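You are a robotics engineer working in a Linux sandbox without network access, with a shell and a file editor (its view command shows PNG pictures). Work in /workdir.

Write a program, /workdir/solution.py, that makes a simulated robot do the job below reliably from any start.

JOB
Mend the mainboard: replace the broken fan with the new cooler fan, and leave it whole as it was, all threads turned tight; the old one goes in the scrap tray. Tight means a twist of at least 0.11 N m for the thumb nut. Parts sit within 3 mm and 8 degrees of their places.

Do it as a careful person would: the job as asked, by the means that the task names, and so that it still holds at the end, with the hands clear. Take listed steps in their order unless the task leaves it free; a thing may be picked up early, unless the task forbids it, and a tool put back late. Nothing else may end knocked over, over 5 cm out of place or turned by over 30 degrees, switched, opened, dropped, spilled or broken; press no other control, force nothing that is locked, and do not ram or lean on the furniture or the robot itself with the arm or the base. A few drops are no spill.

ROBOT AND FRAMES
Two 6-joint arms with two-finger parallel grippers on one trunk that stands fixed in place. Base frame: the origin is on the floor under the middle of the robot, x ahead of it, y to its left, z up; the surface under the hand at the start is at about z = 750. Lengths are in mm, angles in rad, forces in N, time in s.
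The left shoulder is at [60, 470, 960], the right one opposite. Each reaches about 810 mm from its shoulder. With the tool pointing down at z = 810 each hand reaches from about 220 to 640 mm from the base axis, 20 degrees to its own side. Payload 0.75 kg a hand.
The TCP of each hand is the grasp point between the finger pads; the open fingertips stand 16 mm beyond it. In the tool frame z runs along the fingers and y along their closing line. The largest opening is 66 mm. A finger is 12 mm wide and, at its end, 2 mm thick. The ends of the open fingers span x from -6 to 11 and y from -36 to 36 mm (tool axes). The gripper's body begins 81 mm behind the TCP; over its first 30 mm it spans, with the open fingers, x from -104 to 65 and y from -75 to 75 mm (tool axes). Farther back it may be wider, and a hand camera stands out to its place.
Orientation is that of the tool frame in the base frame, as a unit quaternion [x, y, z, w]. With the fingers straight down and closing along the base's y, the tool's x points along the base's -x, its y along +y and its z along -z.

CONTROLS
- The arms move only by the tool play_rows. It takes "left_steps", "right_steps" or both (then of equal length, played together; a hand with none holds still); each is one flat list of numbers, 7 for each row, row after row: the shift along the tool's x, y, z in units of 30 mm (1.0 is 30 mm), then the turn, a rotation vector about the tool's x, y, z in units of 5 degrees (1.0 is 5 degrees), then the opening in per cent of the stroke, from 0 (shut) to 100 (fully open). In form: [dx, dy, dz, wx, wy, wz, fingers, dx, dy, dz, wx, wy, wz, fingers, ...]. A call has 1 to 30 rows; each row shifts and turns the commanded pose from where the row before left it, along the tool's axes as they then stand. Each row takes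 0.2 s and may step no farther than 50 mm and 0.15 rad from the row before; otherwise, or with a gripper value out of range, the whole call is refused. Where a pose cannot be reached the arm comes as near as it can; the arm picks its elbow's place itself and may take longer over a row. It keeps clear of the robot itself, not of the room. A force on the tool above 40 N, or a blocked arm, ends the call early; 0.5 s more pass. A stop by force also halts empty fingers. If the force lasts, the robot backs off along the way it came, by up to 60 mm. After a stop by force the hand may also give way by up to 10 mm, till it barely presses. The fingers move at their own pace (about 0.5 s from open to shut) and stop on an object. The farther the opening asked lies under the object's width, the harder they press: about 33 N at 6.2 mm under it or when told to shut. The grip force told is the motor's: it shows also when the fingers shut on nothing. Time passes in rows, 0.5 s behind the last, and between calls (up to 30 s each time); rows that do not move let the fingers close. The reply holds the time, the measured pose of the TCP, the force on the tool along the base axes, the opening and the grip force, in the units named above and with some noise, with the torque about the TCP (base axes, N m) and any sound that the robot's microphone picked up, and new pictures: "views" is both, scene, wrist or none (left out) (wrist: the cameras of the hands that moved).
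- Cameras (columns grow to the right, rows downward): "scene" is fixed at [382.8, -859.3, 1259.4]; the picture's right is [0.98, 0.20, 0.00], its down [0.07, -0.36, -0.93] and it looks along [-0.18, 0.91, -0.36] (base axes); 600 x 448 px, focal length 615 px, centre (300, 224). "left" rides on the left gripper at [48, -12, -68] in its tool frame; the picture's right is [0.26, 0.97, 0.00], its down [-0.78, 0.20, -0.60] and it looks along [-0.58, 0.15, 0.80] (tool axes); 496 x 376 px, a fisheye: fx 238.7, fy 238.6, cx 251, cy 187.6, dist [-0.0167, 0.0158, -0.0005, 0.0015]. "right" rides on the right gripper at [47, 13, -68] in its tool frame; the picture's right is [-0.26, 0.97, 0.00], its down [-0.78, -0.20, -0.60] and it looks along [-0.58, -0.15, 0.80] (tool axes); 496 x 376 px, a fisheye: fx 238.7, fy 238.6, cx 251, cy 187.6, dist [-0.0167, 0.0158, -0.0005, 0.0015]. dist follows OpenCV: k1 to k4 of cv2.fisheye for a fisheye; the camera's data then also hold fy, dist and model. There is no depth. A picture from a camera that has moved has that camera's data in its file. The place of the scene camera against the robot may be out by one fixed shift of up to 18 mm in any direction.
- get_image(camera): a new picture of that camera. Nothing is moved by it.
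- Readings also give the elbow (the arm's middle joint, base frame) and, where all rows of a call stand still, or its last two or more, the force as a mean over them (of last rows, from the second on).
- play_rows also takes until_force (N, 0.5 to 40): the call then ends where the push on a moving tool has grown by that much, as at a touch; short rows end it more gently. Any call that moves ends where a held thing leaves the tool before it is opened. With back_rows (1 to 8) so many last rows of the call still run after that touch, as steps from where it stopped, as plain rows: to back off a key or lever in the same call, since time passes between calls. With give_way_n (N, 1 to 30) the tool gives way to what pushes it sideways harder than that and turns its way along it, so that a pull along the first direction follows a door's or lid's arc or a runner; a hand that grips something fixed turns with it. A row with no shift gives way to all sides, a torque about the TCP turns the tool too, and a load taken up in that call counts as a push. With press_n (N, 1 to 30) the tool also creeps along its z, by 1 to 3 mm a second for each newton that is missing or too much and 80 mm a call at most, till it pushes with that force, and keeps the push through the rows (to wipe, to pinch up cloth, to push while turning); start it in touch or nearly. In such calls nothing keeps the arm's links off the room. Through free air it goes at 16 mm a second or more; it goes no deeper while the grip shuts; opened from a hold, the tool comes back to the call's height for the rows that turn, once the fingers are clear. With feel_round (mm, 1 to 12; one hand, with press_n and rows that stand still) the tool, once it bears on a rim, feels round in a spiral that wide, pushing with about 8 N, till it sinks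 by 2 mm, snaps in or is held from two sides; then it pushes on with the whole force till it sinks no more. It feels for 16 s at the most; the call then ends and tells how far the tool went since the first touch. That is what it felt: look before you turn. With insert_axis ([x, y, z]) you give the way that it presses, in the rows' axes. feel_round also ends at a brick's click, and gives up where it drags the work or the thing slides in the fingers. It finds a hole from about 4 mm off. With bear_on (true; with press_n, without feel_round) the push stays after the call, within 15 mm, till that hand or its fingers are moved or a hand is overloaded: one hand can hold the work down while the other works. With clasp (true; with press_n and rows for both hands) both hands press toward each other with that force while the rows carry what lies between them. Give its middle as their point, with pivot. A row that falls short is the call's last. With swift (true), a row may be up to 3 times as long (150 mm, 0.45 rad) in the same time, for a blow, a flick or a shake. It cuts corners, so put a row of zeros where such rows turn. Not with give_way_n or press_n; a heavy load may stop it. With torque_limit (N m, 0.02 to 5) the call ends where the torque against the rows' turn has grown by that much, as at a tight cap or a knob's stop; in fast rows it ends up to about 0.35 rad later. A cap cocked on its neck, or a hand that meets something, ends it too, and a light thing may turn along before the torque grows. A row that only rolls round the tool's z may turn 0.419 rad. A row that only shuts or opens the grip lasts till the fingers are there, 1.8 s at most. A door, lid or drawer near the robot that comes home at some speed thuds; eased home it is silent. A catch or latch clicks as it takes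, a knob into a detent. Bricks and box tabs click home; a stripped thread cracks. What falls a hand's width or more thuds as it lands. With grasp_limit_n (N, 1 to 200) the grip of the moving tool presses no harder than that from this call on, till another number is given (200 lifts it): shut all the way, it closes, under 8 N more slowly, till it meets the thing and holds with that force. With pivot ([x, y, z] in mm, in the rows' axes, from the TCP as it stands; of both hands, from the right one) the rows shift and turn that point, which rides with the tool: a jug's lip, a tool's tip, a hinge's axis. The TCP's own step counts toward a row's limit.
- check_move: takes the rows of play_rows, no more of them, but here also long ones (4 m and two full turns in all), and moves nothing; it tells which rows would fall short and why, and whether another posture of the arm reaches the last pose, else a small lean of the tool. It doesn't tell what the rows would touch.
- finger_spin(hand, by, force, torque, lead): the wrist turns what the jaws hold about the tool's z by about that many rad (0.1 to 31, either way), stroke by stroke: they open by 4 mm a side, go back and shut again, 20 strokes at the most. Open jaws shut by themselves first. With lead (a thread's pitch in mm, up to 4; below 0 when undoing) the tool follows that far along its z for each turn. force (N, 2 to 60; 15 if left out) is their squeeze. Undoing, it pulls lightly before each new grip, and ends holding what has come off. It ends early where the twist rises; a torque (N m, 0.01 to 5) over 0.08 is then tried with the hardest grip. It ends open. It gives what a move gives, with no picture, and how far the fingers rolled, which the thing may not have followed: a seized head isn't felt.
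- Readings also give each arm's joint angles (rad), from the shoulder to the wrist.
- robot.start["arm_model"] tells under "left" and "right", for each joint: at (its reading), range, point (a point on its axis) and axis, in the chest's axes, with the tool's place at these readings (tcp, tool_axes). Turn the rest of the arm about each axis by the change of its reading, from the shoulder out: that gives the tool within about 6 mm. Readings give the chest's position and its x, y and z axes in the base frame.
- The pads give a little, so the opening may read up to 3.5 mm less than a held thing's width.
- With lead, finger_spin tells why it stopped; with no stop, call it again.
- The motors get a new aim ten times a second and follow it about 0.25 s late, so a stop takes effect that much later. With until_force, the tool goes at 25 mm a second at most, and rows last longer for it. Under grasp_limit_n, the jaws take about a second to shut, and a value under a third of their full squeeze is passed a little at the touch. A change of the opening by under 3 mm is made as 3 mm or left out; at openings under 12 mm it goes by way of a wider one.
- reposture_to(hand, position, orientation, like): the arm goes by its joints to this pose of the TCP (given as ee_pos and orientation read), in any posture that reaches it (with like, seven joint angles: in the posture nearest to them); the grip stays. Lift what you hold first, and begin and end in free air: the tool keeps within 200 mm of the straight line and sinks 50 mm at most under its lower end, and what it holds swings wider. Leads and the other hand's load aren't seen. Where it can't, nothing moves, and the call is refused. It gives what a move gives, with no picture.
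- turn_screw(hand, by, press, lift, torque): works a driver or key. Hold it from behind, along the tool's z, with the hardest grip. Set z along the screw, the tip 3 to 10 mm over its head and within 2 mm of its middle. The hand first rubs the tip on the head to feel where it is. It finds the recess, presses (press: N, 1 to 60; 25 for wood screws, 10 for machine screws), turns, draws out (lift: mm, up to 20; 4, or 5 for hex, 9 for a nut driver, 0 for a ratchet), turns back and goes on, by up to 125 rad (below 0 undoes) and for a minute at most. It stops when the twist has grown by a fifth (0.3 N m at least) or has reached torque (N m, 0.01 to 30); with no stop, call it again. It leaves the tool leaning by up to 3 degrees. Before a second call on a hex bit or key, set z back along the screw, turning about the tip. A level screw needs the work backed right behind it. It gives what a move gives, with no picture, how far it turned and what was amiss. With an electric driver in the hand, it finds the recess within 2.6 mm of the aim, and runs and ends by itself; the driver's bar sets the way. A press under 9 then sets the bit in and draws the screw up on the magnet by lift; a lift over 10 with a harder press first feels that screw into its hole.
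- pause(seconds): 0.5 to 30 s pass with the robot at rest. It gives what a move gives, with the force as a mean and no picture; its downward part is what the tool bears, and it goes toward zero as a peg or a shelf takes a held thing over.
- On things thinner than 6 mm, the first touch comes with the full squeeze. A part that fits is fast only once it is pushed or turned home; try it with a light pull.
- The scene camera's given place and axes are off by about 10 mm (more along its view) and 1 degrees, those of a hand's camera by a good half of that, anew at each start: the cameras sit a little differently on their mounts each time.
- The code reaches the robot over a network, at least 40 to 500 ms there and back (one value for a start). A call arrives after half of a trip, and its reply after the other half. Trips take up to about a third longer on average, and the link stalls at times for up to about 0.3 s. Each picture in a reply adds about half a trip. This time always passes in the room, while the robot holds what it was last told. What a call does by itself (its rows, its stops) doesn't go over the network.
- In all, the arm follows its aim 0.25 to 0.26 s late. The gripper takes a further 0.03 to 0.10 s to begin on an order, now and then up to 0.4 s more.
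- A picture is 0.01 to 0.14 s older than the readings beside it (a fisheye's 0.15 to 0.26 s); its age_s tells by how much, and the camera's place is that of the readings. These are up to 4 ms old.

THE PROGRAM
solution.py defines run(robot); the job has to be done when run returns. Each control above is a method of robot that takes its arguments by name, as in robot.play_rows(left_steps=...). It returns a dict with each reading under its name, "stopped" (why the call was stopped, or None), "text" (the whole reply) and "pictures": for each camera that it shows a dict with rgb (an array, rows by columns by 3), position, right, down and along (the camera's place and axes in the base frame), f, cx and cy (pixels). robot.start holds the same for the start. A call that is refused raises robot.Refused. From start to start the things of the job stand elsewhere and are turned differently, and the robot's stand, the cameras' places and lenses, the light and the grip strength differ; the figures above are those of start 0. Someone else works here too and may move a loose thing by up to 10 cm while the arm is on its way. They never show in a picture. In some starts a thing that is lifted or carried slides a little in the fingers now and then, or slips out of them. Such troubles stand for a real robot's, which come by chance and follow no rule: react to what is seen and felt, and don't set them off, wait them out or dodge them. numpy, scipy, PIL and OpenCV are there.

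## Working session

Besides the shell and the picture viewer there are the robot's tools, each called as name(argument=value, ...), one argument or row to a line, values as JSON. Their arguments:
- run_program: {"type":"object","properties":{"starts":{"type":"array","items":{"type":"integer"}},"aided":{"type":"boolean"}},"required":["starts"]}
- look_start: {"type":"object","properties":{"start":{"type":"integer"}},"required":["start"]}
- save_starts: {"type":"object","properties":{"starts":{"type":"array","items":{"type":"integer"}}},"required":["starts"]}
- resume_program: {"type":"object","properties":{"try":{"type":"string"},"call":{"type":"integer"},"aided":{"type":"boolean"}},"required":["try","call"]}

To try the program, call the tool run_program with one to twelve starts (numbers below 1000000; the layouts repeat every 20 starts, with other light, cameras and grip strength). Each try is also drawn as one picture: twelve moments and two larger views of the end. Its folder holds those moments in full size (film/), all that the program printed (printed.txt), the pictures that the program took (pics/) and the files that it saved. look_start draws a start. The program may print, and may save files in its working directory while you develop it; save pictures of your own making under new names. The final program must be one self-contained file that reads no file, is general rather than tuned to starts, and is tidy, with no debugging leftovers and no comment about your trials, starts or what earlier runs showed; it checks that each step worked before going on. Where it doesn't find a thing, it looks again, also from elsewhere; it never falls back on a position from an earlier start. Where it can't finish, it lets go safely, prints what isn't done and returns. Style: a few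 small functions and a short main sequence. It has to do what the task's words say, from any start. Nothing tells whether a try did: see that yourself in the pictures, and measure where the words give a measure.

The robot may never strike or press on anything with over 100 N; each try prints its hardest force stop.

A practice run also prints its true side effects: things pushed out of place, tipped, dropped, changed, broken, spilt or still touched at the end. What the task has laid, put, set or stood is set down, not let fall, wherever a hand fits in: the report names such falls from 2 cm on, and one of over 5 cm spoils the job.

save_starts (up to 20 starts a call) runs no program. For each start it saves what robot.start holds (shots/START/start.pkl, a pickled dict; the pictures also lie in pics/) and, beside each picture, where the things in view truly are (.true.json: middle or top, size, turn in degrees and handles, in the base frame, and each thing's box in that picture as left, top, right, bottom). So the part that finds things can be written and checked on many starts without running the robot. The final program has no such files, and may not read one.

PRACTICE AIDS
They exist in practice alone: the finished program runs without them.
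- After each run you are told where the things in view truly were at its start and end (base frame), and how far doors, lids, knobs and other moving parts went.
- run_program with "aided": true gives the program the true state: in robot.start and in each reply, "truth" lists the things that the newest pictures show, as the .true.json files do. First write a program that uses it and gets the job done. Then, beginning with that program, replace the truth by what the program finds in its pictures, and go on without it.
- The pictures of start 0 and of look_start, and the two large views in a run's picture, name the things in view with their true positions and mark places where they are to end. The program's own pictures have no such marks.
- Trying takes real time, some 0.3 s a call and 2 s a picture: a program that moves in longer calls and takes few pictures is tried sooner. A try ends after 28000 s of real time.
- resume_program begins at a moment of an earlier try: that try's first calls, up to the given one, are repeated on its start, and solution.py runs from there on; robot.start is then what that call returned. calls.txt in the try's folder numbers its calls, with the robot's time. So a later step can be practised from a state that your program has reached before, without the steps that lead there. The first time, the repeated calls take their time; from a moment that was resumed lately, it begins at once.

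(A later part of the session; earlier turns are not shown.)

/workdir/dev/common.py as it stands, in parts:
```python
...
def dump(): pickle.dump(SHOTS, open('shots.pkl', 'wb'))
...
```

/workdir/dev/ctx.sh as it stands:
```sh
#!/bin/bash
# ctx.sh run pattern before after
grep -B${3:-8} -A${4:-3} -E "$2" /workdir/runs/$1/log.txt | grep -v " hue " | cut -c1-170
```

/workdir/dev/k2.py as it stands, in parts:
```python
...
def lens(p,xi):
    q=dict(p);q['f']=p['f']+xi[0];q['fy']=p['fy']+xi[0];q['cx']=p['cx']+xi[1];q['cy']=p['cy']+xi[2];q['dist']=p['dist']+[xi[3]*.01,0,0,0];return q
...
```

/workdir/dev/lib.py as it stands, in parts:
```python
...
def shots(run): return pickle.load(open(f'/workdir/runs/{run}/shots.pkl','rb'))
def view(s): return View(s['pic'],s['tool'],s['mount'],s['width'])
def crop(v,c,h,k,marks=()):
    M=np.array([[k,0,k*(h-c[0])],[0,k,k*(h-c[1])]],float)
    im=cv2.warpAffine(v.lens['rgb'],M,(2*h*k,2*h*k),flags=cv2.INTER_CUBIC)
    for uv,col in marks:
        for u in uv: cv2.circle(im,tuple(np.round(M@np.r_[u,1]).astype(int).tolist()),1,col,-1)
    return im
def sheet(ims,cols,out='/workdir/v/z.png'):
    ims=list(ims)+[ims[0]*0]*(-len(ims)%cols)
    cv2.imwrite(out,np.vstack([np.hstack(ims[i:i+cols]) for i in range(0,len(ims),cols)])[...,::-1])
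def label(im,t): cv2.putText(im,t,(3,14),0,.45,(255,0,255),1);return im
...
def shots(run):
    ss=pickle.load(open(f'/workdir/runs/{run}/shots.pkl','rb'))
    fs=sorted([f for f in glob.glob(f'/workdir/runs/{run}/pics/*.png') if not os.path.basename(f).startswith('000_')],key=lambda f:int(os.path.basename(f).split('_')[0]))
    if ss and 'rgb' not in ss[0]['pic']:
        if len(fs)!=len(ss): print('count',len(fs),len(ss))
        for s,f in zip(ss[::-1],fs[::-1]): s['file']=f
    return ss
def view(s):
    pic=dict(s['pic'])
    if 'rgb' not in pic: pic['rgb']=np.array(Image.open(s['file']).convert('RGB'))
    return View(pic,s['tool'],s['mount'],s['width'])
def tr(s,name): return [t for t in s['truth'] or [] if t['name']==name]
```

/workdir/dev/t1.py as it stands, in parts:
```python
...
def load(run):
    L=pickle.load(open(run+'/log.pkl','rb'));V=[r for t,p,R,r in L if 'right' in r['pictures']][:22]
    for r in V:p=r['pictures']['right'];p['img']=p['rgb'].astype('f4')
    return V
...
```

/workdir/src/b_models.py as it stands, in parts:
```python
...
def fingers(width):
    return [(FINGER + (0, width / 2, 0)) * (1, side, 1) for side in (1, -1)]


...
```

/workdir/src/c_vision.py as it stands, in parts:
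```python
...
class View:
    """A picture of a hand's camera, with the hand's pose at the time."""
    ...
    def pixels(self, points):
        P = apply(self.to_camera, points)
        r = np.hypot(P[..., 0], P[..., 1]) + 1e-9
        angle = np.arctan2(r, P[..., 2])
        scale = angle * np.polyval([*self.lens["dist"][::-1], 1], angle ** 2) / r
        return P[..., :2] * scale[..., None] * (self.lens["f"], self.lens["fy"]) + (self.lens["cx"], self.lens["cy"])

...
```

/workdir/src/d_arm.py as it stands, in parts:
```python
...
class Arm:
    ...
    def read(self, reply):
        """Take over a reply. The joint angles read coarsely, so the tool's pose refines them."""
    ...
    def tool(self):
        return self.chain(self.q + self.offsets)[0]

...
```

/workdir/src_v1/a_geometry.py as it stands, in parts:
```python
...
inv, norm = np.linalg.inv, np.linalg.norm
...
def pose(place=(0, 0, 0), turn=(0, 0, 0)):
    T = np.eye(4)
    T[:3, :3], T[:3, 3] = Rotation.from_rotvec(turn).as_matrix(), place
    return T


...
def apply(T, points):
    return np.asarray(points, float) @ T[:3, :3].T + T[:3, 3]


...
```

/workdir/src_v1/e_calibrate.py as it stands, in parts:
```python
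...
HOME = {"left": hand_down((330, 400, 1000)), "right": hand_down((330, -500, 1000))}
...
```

```bash
cd /workdir
dev/ctx.sh 020_start8 "MISHAP" 9 0 | head -42; grep calibration runs/020_start8/log.txt | sed -n '9p;$p'; grep -E "settled|sink" runs/020_start8/log.txt | tail -n 42 | awk '{printf "%s; ",$0}' | sed 's/  */ /g'; sed -n 200,216p runs/020_start8/calls.txt | tr '\n' ';'
```

```text
 494   peaks [0.86 0.67]
 494   fit thumb nut 0.94 0.94 0 [ 0.6  -0.22 -0.55 -0.05  0.3   0.  ]
 494 seen thumb nut [ 245.35 -460.46  745.6     0.      0.    -18.5 ]
 494 ===== lay_aside spacer call 205
 501 look look_at<free_places 208
 501 shift spacer right [ 246.19 -388.19  745.13    0.      0.    -18.88] [ -0.    0.   18.7   0.  180.    0. ]
 508 look over_seat<take_from_stack 210
 508   board 0.92 0 [-0.46 -1.74 -0.07 -0.19  0.1   0.06]
 516 MISHAP something is in the right hand's way call 215
 522 ===== lay_aside spacer call 218
 528 look look_at<free_places 220
 528 shift spacer right [ 245.34 -389.75  745.05    0.      0.    -18.81] [ -0.    0.   18.7   0.  180.    0. ]
 535 look over_seat<take_from_stack 222
 535   board 0.89 0 [ 0.44  0.09 -0.38  0.03 -0.   -0.01]
 542 MISHAP something is in the right hand's way call 226
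 548 ===== lay_aside spacer call 229
 555 look look_at<free_places 231
 555 shift spacer right [ 245.77 -389.8   744.67    0.      0.    -18.82] [ -0.    0.   18.7   0.  180.    0. ]
 561 look over_seat<take_from_stack 233
 561   board 0.88 0 [ 0.08  0.07  0.05 -0.03 -0.07 -0.05]
 571 MISHAP something is in the right hand's way call 239
 577 ===== lay_aside spacer call 242
 583 look look_at<free_places 244
 583 shift spacer right [ 293.73 -461.71  744.72    0.      0.    -18.87] [ -0.    0.   18.7   0.  180.    0. ]
 590 look over_seat<take_from_stack 246
 590   board 0.86 0 [-0.23  0.17  0.12  0.09  0.03  0.05]
 601 MISHAP something is in the right hand's way call 253
 607 ===== lay_aside spacer call 256
 614 look look_at<free_places 258
 614 shift spacer right [ 309.71 -445.53  744.83    0.      0.    -18.82] [ -0.    0.   18.7   0.  180.    0. ]
 620 look over_seat<take_from_stack 260
 620   board 0.88 0 [-0.02 -0.09  0.08 -0.05 -0.01  0.  ]
 628 MISHAP something is in the right hand's way call 265
 635 ===== lay_aside spacer call 268
 641 look look_at<free_places 270
 641 shift spacer right [ 245.66 -389.62  744.92    0.      0.    -18.82] [ -0.    0.   18.7   0.  180.    0. ]
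 648 look over_seat<take_from_stack 272
 648   board 0.87 0 [-0.6  -0.92  0.16 -0.12  0.16 -0.02]
 656 MISHAP something is in the right hand's way call 277
 662 ===== lay_aside spacer call 280
 668 look look_at<free_places 282
 668 shift spacer right [ 244.74 -390.27  745.07    0.      0.    -18.84] [ -0.    0.   18.7   0.  180.    0. ]
  72   calibration [ 0.    0.39  0.11 -7.99 -0.55  1.06] [3.49 2.03 3.85] 0.85 1.79
 135   calibration [-1.04  0.93 -0.42  1.53  2.27 -1.4 ] [ 2.47 -0.29 -1.19] 0.69 2.06
 167 settled 2 [-0.11 0.11 -0.83]; 181 settled 1 [-0.66 0.17 -0.05]; 200 settled 4 [-0.33 -0.78 -0.03]; 214 settled 1 [-0.35 0.54 0.03]; 226 settled 0 [ 0.65 -0.36 0.58]; 244 settled 3 [ 0.22 -0.07 0.17]; 261 settled 3 [-0.01 -0.77 -0.08]; 275 settled 1 [-0.12 -0.44 0.75]; 289 settled 2 [ 0.57 -0.19 0. ]; 305 settled 0 [-0.09 0.61 -0.73]; 307 sink 2.5 3.13 2.4; 308 sink 5.0 4.69 4.3; 310 sink 7.5 7.02 3.8; 311 sink 10.0 7.24 23.2; 345 settled 6 [-0.05 0.39 0.65]; 360 settled 2 [ 0.31 -0.13 -0.43]; 380 settled 5 [ 0.25 0.56 -0.51]; 396 settled 2 [0.73 0.02 0.1 ]; 414 settled 4 [ 0.62 -0.43 -0.02]; 428 settled 1 [0.21 0.29 0.88]; 441 settled 0 [ 0.73 -0.52 -0.18]; 455 settled 1 [ 0.73 -0.36 0.12]; 467 settled 0 [-0.51 -0.81 -0.21]; 483 settled 0 [ 0.28 1.24 -0.26]; 485 sink 2.5 2.21 4.1; 486 sink 5.0 4.51 4.2; 488 sink 7.5 6.74 2.4; 489 sink 10.0 7.6 32.5; 200 486.6 s play_rows;201 488.0 s play_rows;202 489.4 s play_rows;203 491.2 s play_rows;204 493.2 s play_rows;205 494.5 s play_rows;206 497.3 s play_rows;207 500.5 s play_rows;208 501.7 s play_rows;209 507.1 s play_rows;210 508.2 s play_rows;211 510.5 s play_rows;212 511.9 s play_rows;213 513.3 s play_rows;214 514.7 s play_rows;215 516.1 s play_rows;216 517.9 s play_rows;
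```

```bash
cd /workdir && dev/ctx.sh 020_start11 "MISHAP" 14 8 | grep -v "WORDS stops so far: 1, the hardest at 40 N$" | cut -c1-130; echo; dev/ctx.sh 020_start17 "MISHAP" 7 5 | grep -v "WORDS stops so far: 1, the hardest at 40 N$"| cut -c1-130
```

```text
1159 look over_seat<put_on 709
1159   fit thumb nut 0.82 0.82 0 [-0.07 -0.   -0.01  0.07  0.53 -0.  ]
1159   board 0.98 0 [ 0.59 -0.12 -0.11 -0.01 -0.18 -0.02]
1164   settled 3 [-0.46 -0.34 -0.6 ]
1166   touch -0.05 [0.0, -0.8, 15.5]
1169   settled 2 [-0.2  -1.19  0.06]
1170 look line_up<start_nut 718
1170   fit thumb nut 0.84 0.84 0 [ 0.22  0.02 -0.    0.06 -0.82  0.  ]
1170   board 1.0 0 [ 0.69  0.81  0.08  0.13 -0.05  0.1 ]
1172   settled 1 [-0.07  0.5   0.39]
1173 WORDS stops so far: 1, the hardest at 40 N | stopped in row 4 (right hand): the force on the tool passed its limit at 40 N (t
1173 MISHAP stopped in row 4 (right hand): the force on the tool passed its limit at 40 N (the readings are from after the stop); 
1182 look set_down<recover 726
1182   fit thumb nut 0.89 0.89 0 [-0.01 -0.07  0.08  0.08  0.04  0.  ]
--
1362   settled 1 [0.52 0.65 0.02]
1362 nut at 0.32
1364   twist -2.29 0.3 0.31 16.6
1366   twist -2.14 0.09 0.04 16.4
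1367   twist -2.03 0.18 0.19 16.1
1368   twist -1.89 0.02 0.01 15.8
1369   twist -1.77 -0.03 0.02 14.8
1371 WORDS stops so far: 1, the hardest at 40 N | stopped in row 4 (right hand): the held thing left the tool; the commanded pose 
1371 MISHAP stopped in row 4 (right hand): the held thing left the tool; the commanded pose is now the measured one call 852
1376 ===== put_on thumb nut call 855
1379 look round_nut<tighten 857
1379   board 0.88 0 [-0.17  0.24 -0.07 -0.03  0.   -0.05]

1283   twist -2.03 0.08 0.13 16.5
1284   twist -1.91 0.14 0.11 16.1
1286   twist -1.8 0.24 0.23 16.1
1287   twist -1.67 0.07 0.11 15.6
1288   twist -1.55 0.04 0.09 14.6
1290   twist -1.05 0.05 0.14 8.7
1291 WORDS stopped in row 4 (right hand): the held thing left the tool; the commanded pose is now the measured one
1291 MISHAP stopped in row 4 (right hand): the held thing left the tool; the commanded pose is now the measured one call 780
1296 ===== put_on thumb nut call 783
1301 look round_nut<tighten 785
1301   board 0.96 0 [ 1.82  3.16 -0.14  0.09  0.15 -1.13]
1301   fit thumb nut 0.84 0.84 0 [ 0.44 -0.27 -1.57  0.07  0.07 -0.  ]
--
1308   twist -1.63 0.14 0.12 15.6
1310   twist -1.5 0.08 0.09 14.8
1311   twist -1.39 0.08 0.11 14.1
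1312   twist -0.89 0.16 0.12 8.7
1314   twist -0.77 0.06 0.13 7.4
1315   twist -0.64 -0.02 0.03 4.0
1316 WORDS stops so far: 1, the hardest at 40 N | stopped in row 3 (right hand): the force on the tool passed its limit at 40 N (t
1316 MISHAP stopped in row 3 (right hand): the force on the tool passed its limit at 40 N (the readings are from after the stop); 
1321 ===== put_on thumb nut call 799
--
1330   twist -2.26 0.11 0.25 16.3
1332   twist -1.75 0.06 0.16 13.9
1333   twist -1.25 0.05 0.17 6.8
1335 WORDS stops so far: 1, the hardest at 40 N | stopped in row 4 (right hand): the held thing left the tool; the commanded pose 
1335 MISHAP stopped in row 4 (right hand): the held thing left the tool; the commanded pose is now the measured one call 807
1340 ===== put_on thumb nut call 810
--
1349 nut at 0.73
1352   twist -2.25 0.16 0.18 16.3
1354   twist -1.74 0.08 0.1 13.9
1355 WORDS stops so far: 1, the hardest at 40 N | stopped in row 3 (right hand): the held thing left the tool; the commanded pose 
1355 MISHAP stopped in row 3 (right hand): the held thing left the tool; the commanded pose is now the measured one call 820
1360 ===== put_on thumb nut call 823
```

```bash
cd /workdir && for s in 6 9 10 11 12 13 14 16 17; do awk '/put_on thumb nut/{f=1} f' runs/020_start$s/log.txt | awk -v s=$s '/=====/{printf "\n%s== ",s} /nut at/{printf "|%s| ",$4} /twist/{printf "%.1f:%02d/%02d%s ",$3,$4*100,$5*100,($6<16.3?"*"$6:"")}' | awk 'NF{n=NF; s=$1; for(i=(n>15?n-14:2);i<=n;i++) s=s" "$i; print s}'; done; grep -h "shut thumb" runs/020_start17/log.txt;grep calibration runs/020_start17/log.txt | sed -n '9p'
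```

```text
6== -0.8:03/00 -0.2:09/02 0.2:03/06 0.7:10/06 1.2:09/06 1.4:08/08 1.9:11/07 2.0:08/11 2.1:10/13 2.6:21/18 2.7:21/23 |0.32| -2.3:27/22 -2.1:28/20 -2.0:21/14
6== -0.2:06/11 0.2:02/09 0.8:03/06 1.2:09/10 1.7:07/16 2.2:10/23 2.7:27/30 |0.87| -2.3:28/35 -2.2:17/25 -2.0:18/22 -1.9:14/15 -1.8:22/30 -1.7:28/30 -1.6:19/18
9==
9== -2.2:01/02 -1.8:00/05 -1.3:03/06 -0.8:-2/05 -0.2:02/03 0.2:03/05 0.7:-1/05 1.2:03/03 1.7:04/06 2.2:12/12 2.7:19/20 |0.1| -2.3:25/32 -2.2:31/28 -2.0:16/15
9== -2.3:07/05 -1.8:02/03 -1.3:02/03 -0.8:02/04 -0.3:03/04 0.2:03/03 0.7:03/06 1.2:06/02 1.7:06/07 2.2:08/13 2.7:11/14 |0.22| -2.3:19/21 -2.2:28/26 -2.0:24/25
10== 0.7:04/14 1.2:-2/11 1.7:08/12 2.2:06/15 2.7:00/17 |0.04| -2.3:10/14 -1.8:18/27 -1.7:22/24 -1.5:21/25 -1.4:23/19 -1.3:07/13 -1.2:25/22 -1.1:24/30 -0.9:28/30
10== -1.8:05/20 -1.3:01/16 -0.8:04/14 -0.3:07/14 0.2:09/15 0.7:08/14 1.2:11/17 1.4:05/18 1.8:08/25 2.3:10/27 2.7:21/28 |0.36| -2.3:22/36 -2.2:26/40 -2.1:23/42
11==
11== 0.2:09/02 0.7:01/04 1.2:08/09 1.7:07/11 2.2:15/18 2.3:16/20 2.5:17/23 2.6:23/26 2.7:21/26 |0.32| -2.3:30/31 -2.1:09/04 -2.0:18/19*16.1 -1.9:02/01*15.8 -1.8:-3/02*14.8
11== |0.11| -2.3:30/32 -2.1:17/18 -2.0:24/25*15.9
11== -0.8:04/11 -0.3:08/11 0.2:-1/06 0.8:05/06 1.2:-1/08 1.7:12/19 2.2:12/22 2.4:07/18 2.5:16/21 2.6:18/23 2.7:16/20 |0.68| -2.3:20/32 -2.2:31/33 -2.1:32/41
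12== -1.2:03/-3 -0.7:-3/-11 -0.2:01/-7 0.3:07/-6 0.8:05/-4 1.3:04/-5 1.8:03/-5 2.3:07/-4 2.8:04/-2 |0.44| -2.2:10/04 -1.8:16/16 -1.6:20/18 -1.5:26/20 -1.4:23/20
12== -1.7:01/04 -1.2:-1/01 -0.7:-1/-3 -0.2:-2/-3 0.3:-1/-3 0.8:02/-3 1.3:03/-3 1.8:01/02 2.2:07/08 2.7:08/11 |0.95| -2.3:09/05 -1.8:28/26 -1.7:27/28 -1.5:16/11*16.2
13== -0.8:08/02 -0.2:06/00 0.2:03/01 0.8:03/02 1.2:-3/07 1.8:11/05 2.2:20/17 2.4:13/15 2.5:13/13 2.6:13/11 2.7:22/17 |0.34| -2.3:23/20 -2.1:26/23 -2.0:26/20
13== -1.2:08/01 -0.7:06/-5 -0.2:03/03 0.2:01/00 0.8:04/03 1.2:06/04 1.8:-2/04 2.2:05/03 2.7:04/07 |0.74| -2.3:13/19 -1.8:20/26 -1.6:19/20 -1.5:24/25 -1.4:28/32
14== -0.8:04/-6 -0.2:07/-8 0.2:03/-3 0.8:04/-3 1.2:05/03 1.7:11/05 2.2:14/10 2.4:12/09 2.5:14/13 2.6:14/12 2.7:19/12 |0.25| -2.3:30/20 -2.1:23/19 -2.0:16/13
14==
14== 1.2:01/08 1.7:12/13 2.2:07/13 2.4:21/19 2.5:14/18 2.6:13/18 2.7:21/24 |0.43| -2.3:16/21 -1.8:09/08 -1.6:13/16*16.1 -1.5:05/08*15.8 -1.1:44/50*13.9 -0.9:10/11*11.2 -0.8:42/39*10.8
16== -0.2:-1/-4 0.3:10/-1 0.8:08/07 1.3:03/00 1.8:03/-1 2.2:15/13 2.7:22/20 |0.3| -2.3:25/25 -2.1:21/21 -2.0:14/10 -1.9:10/12 -1.8:18/14 -1.7:32/27 -1.5:21/16
16== -0.8:04/08 -0.3:05/09 0.2:03/12 0.7:04/09 1.2:02/10 1.7:09/11 2.2:06/09 2.7:07/18 |0.59| -2.3:09/13 -1.8:13/17 -1.6:14/17 -1.6:25/28 -1.4:20/23 -1.3:23/25
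17== 0.2:-1/05 0.8:-1/04 1.3:-3/01 1.8:04/09 2.2:10/10 2.7:20/22 |0.42| -2.3:24/30 -2.2:24/24 -2.0:08/13 -1.9:14/11*16.1 -1.8:24/23*16.1 -1.7:07/11*15.6 -1.6:04/09*14.6 -1.1:05/14*8.7
17== |0.73| -2.3:14/20 -1.8:18/21*16.1 -1.6:14/12*15.6 -1.5:08/09*14.8 -1.4:08/11*14.1 -0.9:16/12*8.7 -0.8:06/13*7.4 -0.6:-2/03*4.0
17== |0.88| -2.3:11/25 -1.8:06/16*13.9 -1.2:05/17*6.8
17== |0.73| -2.2:16/18 -1.7:08/10*13.9
17== |-0.03| -2.2:15/19 -1.7:11/12*14.1 -1.6:34/41*14.1 -1.5:06/05*11.2 -1.4:32/32*10.6
17== 0.7:07/16 1.2:06/20 1.7:10/16 2.2:08/17 2.7:10/26 |1.18| -2.3:21/28 -2.2:20/33 -2.0:19/30 -1.9:14/27 -1.8:22/33 -1.7:18/36 -1.6:26/38 -1.4:21/44 -1.3:20/37
 247 shut thumb nut 16.7 33.0 call 104
 390 shut thumb nut 16.5 32.9 call 186
1107 shut thumb nut 16.3 32.8 call 663
1396 shut thumb nut 16.7 33.1 call 844
  65   calibration [-0.    0.16 -0.45 -2.37 -2.64  1.34] [-3.32 -0.72 -3.27] 0.64 1.38
```

```bash
cd /workdir && cat > dev/u3.py <<'EOF'
exec(open('/workdir/dev/lib.py').read())
ims=[]
for r in (8,17,11,6,9,13,14,16):
    run=f'020_start{r}';ss=shots(run)
    s=[s for s in ss if s['tag'].startswith('look_at<free_places')][0];v=view(s)
    pts=np.vstack([f[:4] for f in fingers(s['width'])])
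    for f in fingers(s['width']):
        uv=v.pixels(apply(v.tool,f[:4]))
        ims.append(label(crop(v,uv.mean(0),22,5,[(uv,(255,0,0))]),f"{r} w{s['width']}"))
    s=[s for s in ss if s['tag'].startswith('take_from_stack')][0];v=view(s)
    uv=v.pixels(apply(v.tool,np.vstack([f[:4] for f in fingers(s['width'])])))
    ims.append(cv2.resize(crop(v,uv.mean(0),44,5,[(uv,(0,255,0))]),(220,220),interpolation=cv2.INTER_AREA))
sheet(ims,6)
EOF
python3 dev/u3.py
```

```text
(no output)
```

View /workdir/v/z.png

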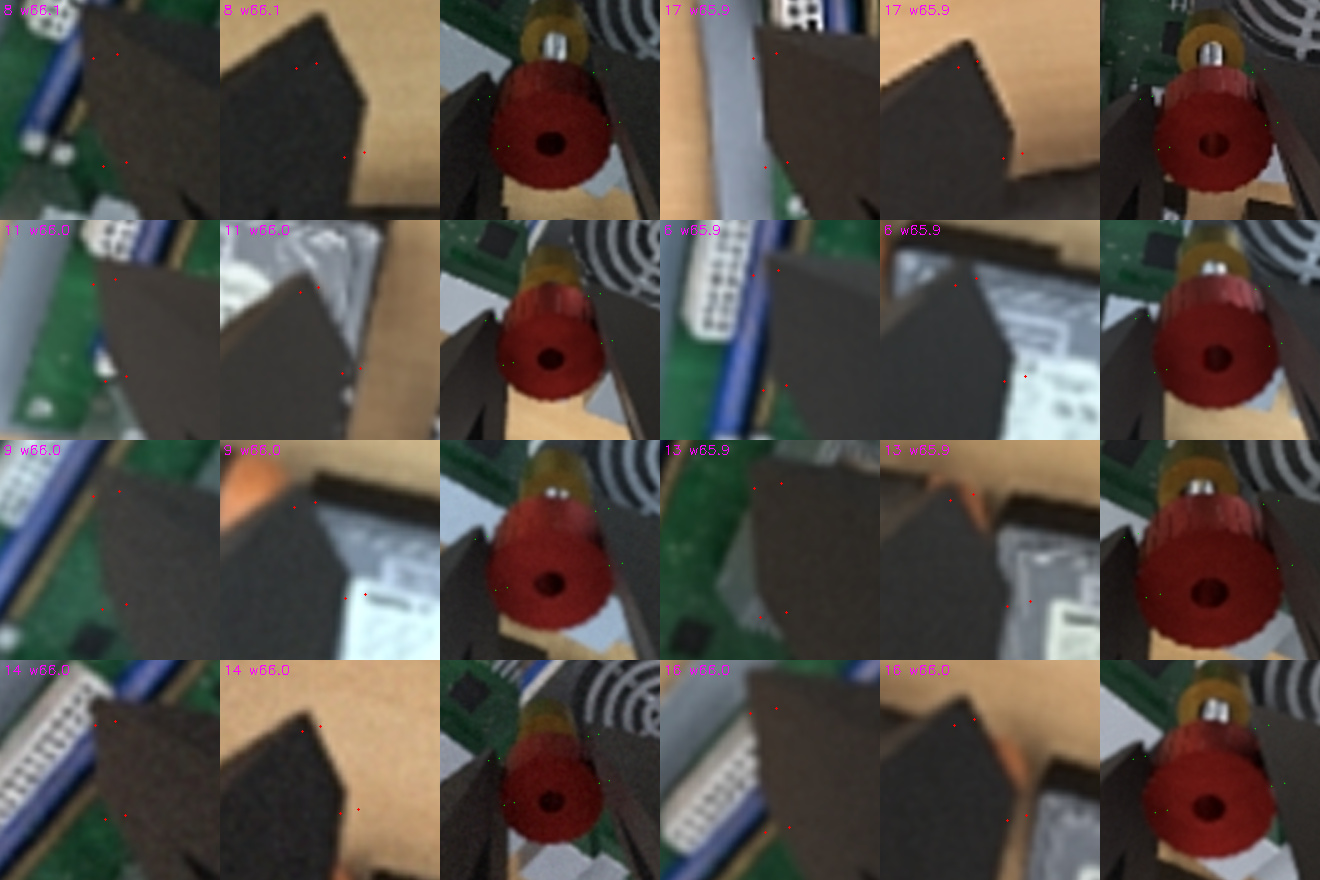

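```bash
cd /workdir && cat > dev/u4.py <<'EOF'
exec(open('/workdir/dev/lib.py').read())
nm={'grille':'fan grille','spacer':'brass spacer'}
for run in sorted(os.path.basename(d) for a in sys.argv[1:] for d in glob.glob(f'/workdir/runs/{a}*')):
    prev=None;out=[];n=0
    for s in shots(run):
        if not s['load']: prev=None;continue
        ts=tr(s,nm.get(s['load'],s['load']))
        if not ts: continue
        t=min(ts,key=lambda t:norm(np.array(t['centre'])-s['tool'][:3,3]))
        rel=np.array(t['centre'])-s['tool'][:3,3]
        if prev is not None and prev[0]==s['load']:
            n+=1
            if abs(rel[2]-prev[1][2])>2.4 or abs(t.get('tilt',0)-prev[2])>3: out.append(f"{s['call']} {s['tag']} {s['load']} dz {rel[2]-prev[1][2]:.1f} tilt {prev[2]}>{t.get('tilt',0)}")
        prev=(s['load'],rel,t.get('tilt',0))
    print(run,n,out)
print(t)
EOF
python3 dev/u4.py 019 020 | cut -c1-400
cat > dev/u5.py <<'EOF'
exec(open('/workdir/dev/lib.py').read())
ims=[]
for r,side in ((8,'right'),(13,'right'),(8,'left'),(14,'left')):
    ss=[s for s in shots(f'020_start{r}') if s['side']==side and 'calibrate' in s['tag']]
    im=np.max([view(s).lens['rgb'] for s in ss],0)
    ims.append(cv2.resize(im[60:300,60:440],None,fx=2.5,fy=2.5,interpolation=cv2.INTER_CUBIC))
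sheet(ims,2)
EOF
python3 dev/u5.py
```

```text
019_start0 13 []
019_start1 27 []
019_start2 44 []
019_start3 29 []
019_start4 27 []
019_start5 26 []
020_start10 27 ['444 set_down<shift cooler fan dz -2.8 tilt 0>4']
020_start11 33 []
020_start12 28 ['535 over_seat<put_on dust filter dz -2.6 tilt 0>2']
020_start13 33 []
020_start14 28 []
020_start15 0 []
020_start16 29 []
020_start17 29 []
020_start6 27 ['340 set_down<shift air duct dz -2.5 tilt 1>0', '585 over_seat<put_on grille dz 2.6 tilt 0>1']
020_start7 7 []
020_start8 2 []
020_start9 31 []
{'name': 'thumb nut', 'centre': [404.0, -146.0, 869.0], 'size': [18.0, 18.0, 12.0], 'yaw': 163.0, 'tilt': 1, 'foot_top_z': [863.0, 875.0]}
```

View /workdir/v/z.png

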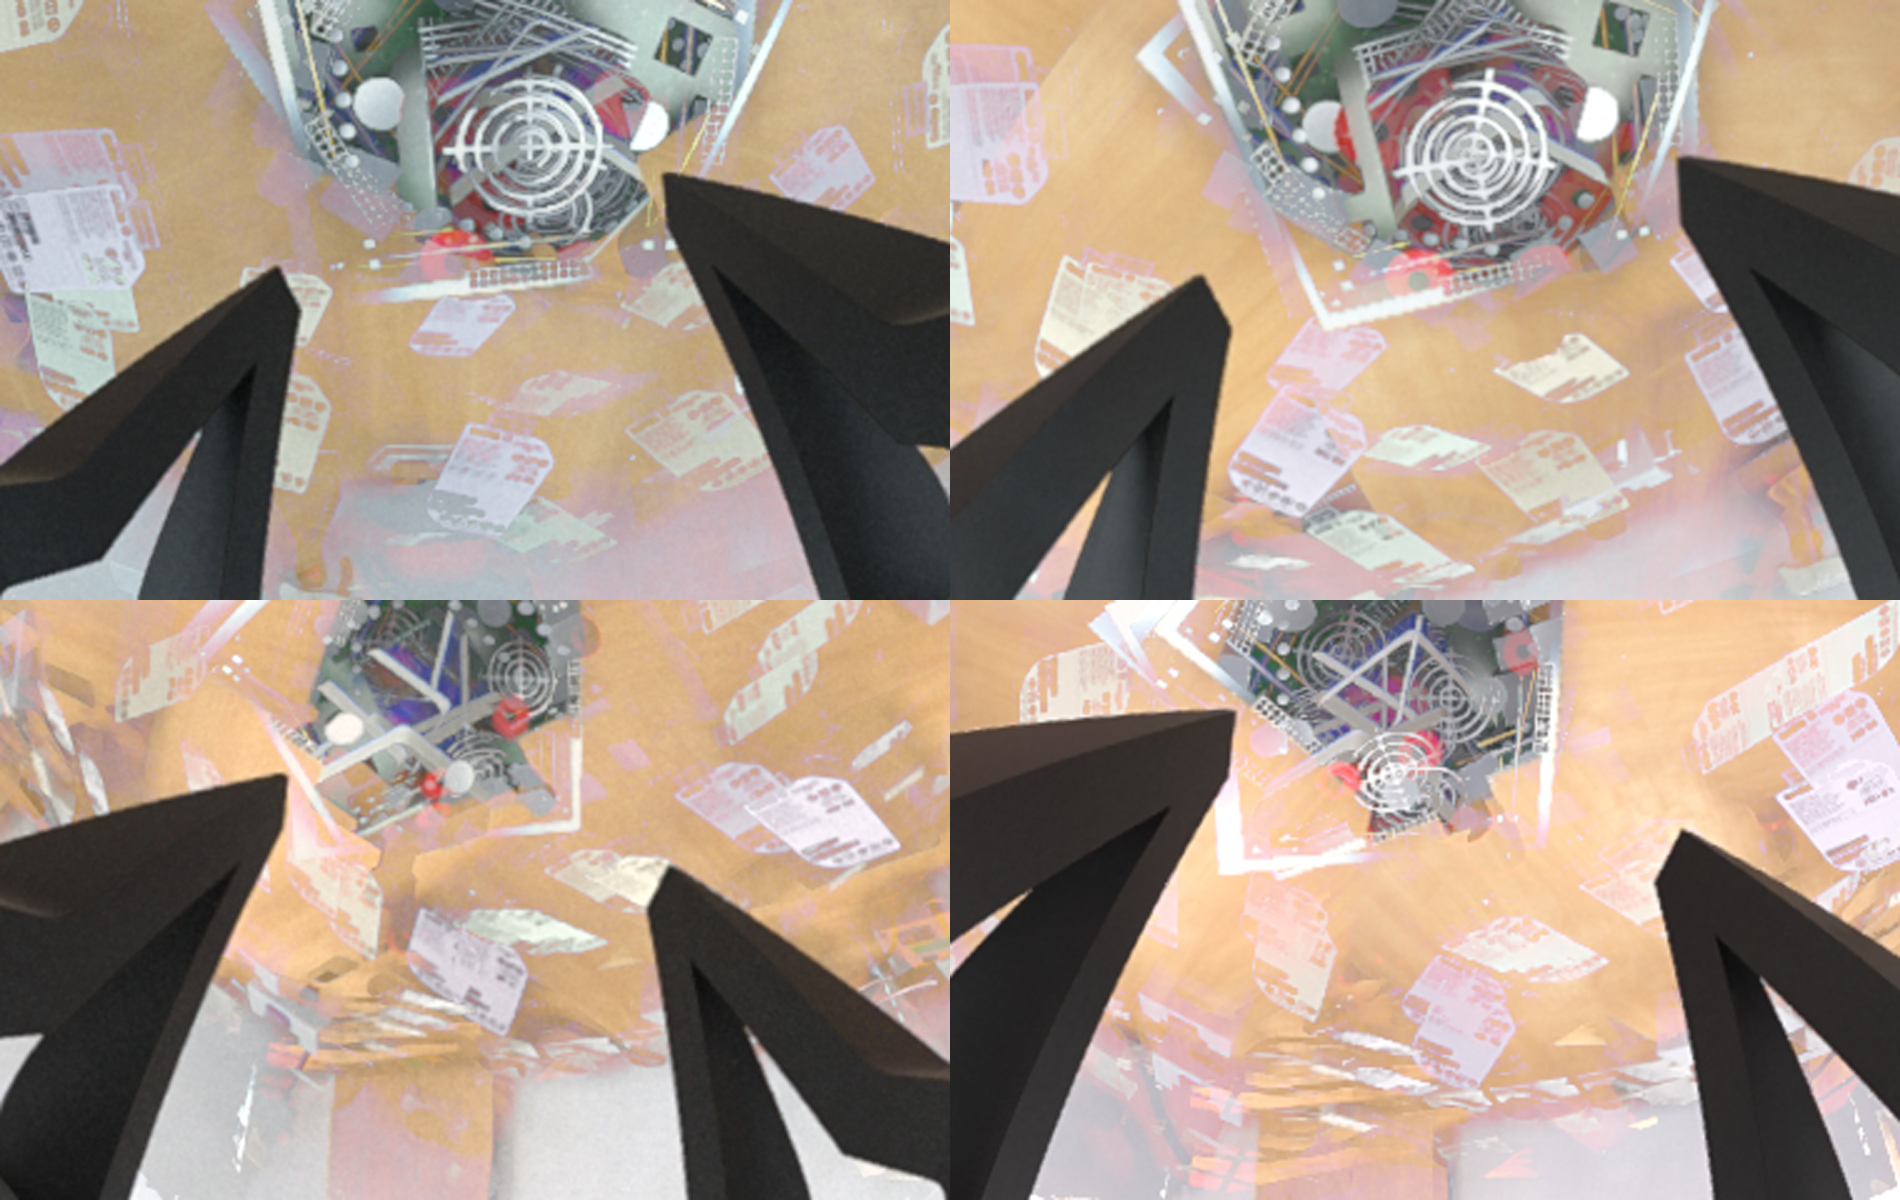

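```bash
cd /workdir && cat > dev/u6.py <<'EOF'
exec(open('/workdir/dev/lib.py').read())
from scipy.ndimage import map_coordinates, distance_transform_edt
from scipy.sparse import lil_matrix
D=[]
for d in sorted(glob.glob('/workdir/runs/019*')+glob.glob('/workdir/runs/020*')):
    run=os.path.basename(d);al=shots(run)
    for side in('right','left'):
        ss=[s for s in al if s['side']==side and 'calibrate' in s['tag']]
        later=[s for s in al if s['side']==side and 'calibrate' not in s['tag'] and 'find_board' not in s['tag']]
        if not later: continue
        vs=[view(s) for s in ss];g=np.max([v.image for v in vs],(0,3))
        g=cv2.resize(g,None,fx=3,fy=3,interpolation=cv2.INTER_CUBIC)
        thr=np.percentile(g[300:900,300:1200],[10,70]);dark=g<thr.mean()*.9
        f=(distance_transform_edt(~dark)-distance_transform_edt(dark));f=(f-.5*np.sign(f))/3
        D.append(dict(run=run,side=side,f=f.astype('f4'),mount=later[0]['mount'],lens={k:v for k,v in ss[0]['pic'].items()},w=np.median([s['width'] for s in ss]),thr=thr))
pickle.dump(D,open('/tmp/D.pkl','wb'))
EOF
python3 dev/u6.py
cat > dev/u7.py <<'EOF'
exec(open('/workdir/dev/lib.py').read())
from scipy.ndimage import map_coordinates
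D=pickle.load(open('/tmp/D.pkl','rb'))
def pts(g,w):
    a0,a1,b0,b1,c1,ya0,ya1=g
    E=np.vstack([np.linspace((a0,ya0,16),(a1,ya1,-4),9)[1:],np.linspace((a0,0,16),(b0,0,16),7)[1:-1],np.linspace((b0,0,16),(c1,0,-4),9)[1:]])
    return np.vstack([(E+(0,w/2,0))*(1,s,1) for s in(1,-1)])
def res(d,g,x):
    v=View.__new__(View);v.lens=d['lens'];v.to_camera=inv(pose(x[:3])@d['mount']@pose(turn=x[3:]))
    uv=v.pixels(pts(g,d['w']));return map_coordinates(d['f'],(uv[:,::-1]*3+1).T,order=1)
sp=np.array([1.2,1.2,2,.004,.004,.004])
g=np.array([7,14,-3,0,-10,1,7.]);X=np.zeros((len(D),6))
n=len(res(D[0],g,X[0]))+6
S=np.zeros((n*len(D),7+6*len(D)));S[:,:7]=1
for i in range(len(D)): S[n*i:n*i+n,7+6*i:13+6*i]=1
def F(p): return np.hstack([np.r_[res(d,p[:7],x*sp)/.5,x] for d,x in zip(D,p[7:].reshape(-1,6))])
r=least_squares(F,np.r_[g,X.ravel()],jac_sparsity=S,loss='soft_l1',f_scale=1.5,diff_step=None,max_nfev=80)
g=r.x[:7];X=r.x[7:].reshape(-1,6)*sp;print(g)
for d,x in zip(D,X): print(d['run'],d['side'],x[:3],np.degrees(x[3:]),round(res(d,g,x).std(),2),d['thr'])
print(np.mean([res(d,g,x) for d,x in zip(D,X) if d['side']=='right'],0))
EOF
python3 dev/u7.py
```

```text
[ 8.58 13.19 -1.36  0.   -4.97  0.85  7.72]
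019_start0 right [-0.16 -0.64  0.01] [0.03 0.05 0.63] 0.43 [ 56.86 238.97]
019_start0 left [-0.09  0.66 -1.98] [ 0.01 -0.02 -0.32] 0.29 [ 48.59 226.69]
019_start1 right [-0.03 -0.16 -0.77] [ 0.04  0.02 -0.33] 0.46 [ 52.33 250.35]
019_start1 left [-0.1  -0.   -1.59] [-0.04 -0.12  0.04] 0.35 [ 51.61 255.  ]
019_start2 right [-0.09 -0.34  0.31] [ 0.17 -0.06 -0.08] 0.28 [ 40.15 196.11]
019_start2 left [-0.34  0.15 -0.63] [ 0.12  0.09 -0.18] 0.3 [ 46.4  238.94]
019_start3 right [-0.16 -0.45  1.26] [ 0.06 -0.09  0.05] 0.33 [ 49.76 254.37]
019_start3 left [-0.06  0.13  0.15] [-0.1  -0.02  0.04] 0.32 [ 44. 228.]
019_start4 right [-0.11 -0.36  0.17] [-0.05 -0.12  0.01] 0.26 [ 45.91 251.54]
019_start4 left [-0.31 -0.21 -0.4 ] [0.07 0.08 0.13] 0.33 [ 33.93 182.45]
019_start5 right [ 0.07  0.08 -0.45] [ 0.02 -0.01 -0.04] 0.28 [ 51.26 239.46]
019_start5 left [-1.09 -0.31 -2.49] [ 0.08  0.07 -0.08] 0.34 [ 47.83 227.06]
020_start10 right [ 0.15 -0.52  1.24] [-0.04  0.02  0.35] 0.44 [ 60.2 255. ]
020_start10 left [-0.47  0.45 -1.97] [-0.17  0.16 -0.15] 0.81 [ 56.89 245.2 ]
020_start11 right [-0.27 -0.31  0.42] [ 0.01 -0.09  0.32] 0.52 [ 64.74 237.89]
020_start11 left [ 0.15  0.03 -0.04] [ 0.    0.05 -0.1 ] 0.38 [ 52.83 240.  ]
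020_start12 right [-0.01 -0.75 -0.3 ] [0.02 0.08 0.07] 0.51 [ 36.11 214.29]
020_start12 left [-0.31  0.07 -0.45] [ 0.05 -0.01 -0.19] 0.31 [ 41.89 230.44]
020_start13 right [0.35 0.28 0.58] [ 0.05 -0.03  0.35] 0.33 [ 54.26 219.59]
020_start13 left [-0.16  0.7  -1.07] [ 0.08 -0.08 -0.09] 0.34 [ 47.18 241.33]
020_start14 right [-0.14 -0.18  0.34] [0.07 0.09 0.19] 0.41 [ 43.59 225.78]
020_start14 left [ 0.01 -0.22 -0.59] [-0.1  -0.02 -0.29] 0.43 [ 45.33 241.85]
020_start15 left [-0.27  0.95 -0.04] [-0.06 -0.01  0.11] 0.46 [ 51.04 246.71]
020_start16 right [-0.17 -0.49 -0.61] [ 0.05 -0.14  0.52] 0.58 [ 50.64 224.22]
020_start16 left [-0.06  0.72 -0.4 ] [ 0.02 -0.14 -0.2 ] 0.44 [ 43.74 231.4 ]
020_start17 right [-0.   -0.63  0.22] [0.07 0.02 0.25] 0.29 [ 46.83 231.69]
020_start17 left [-0.2   0.84  0.65] [ 0.01 -0.03 -0.26] 0.36 [ 42.52 228.  ]
020_start6 right [ 0.37 -0.81  1.12] [-0.    0.1  -0.09] 0.26 [ 64.   236.78]
020_start6 left [-0.02  0.13  1.37] [ 0.08 -0.03 -0.16] 0.34 [ 52.48 233.3 ]
020_start7 right [-0.2  -0.43 -1.25] [-0.05  0.06  0.09] 0.31 [ 56.   230.17]
020_start7 left [ 0.01  0.26 -0.44] [-0.01 -0.18 -0.15] 0.48 [ 42.03 214.66]
020_start8 right [-0.1  -0.59 -4.5 ] [0.11 0.05 0.18] 0.38 [ 41.31 196.91]
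020_start8 left [ 0.22 -0.29 -2.07] [-0.02  0.1  -0.04] 0.37 [ 44.87 218.53]
020_start9 right [-0.16 -0.02  0.63] [ 0.03 -0.11  0.22] 0.38 [ 60.21 242.72]
020_start9 left [ 0.    0.51 -0.38] [ 0.01 -0.09  0.19] 0.35 [ 49.   233.58]
[-0.07 -0.12 -0.03 -0.06 -0.02 -0.08  0.01 -0.02 -0.29 -0.35 -0.4  -0.38 -0.5  -0.29 -0.17 -0.03  0.17  0.36  0.59  0.76  1.01  0.04  0.03  0.05  0.04  0.08  0.05  0.07  0.07  0.19  0.22  0.24  0.23
  0.24  0.34  0.19  0.1  -0.06 -0.1  -0.2  -0.31 -0.43]
```

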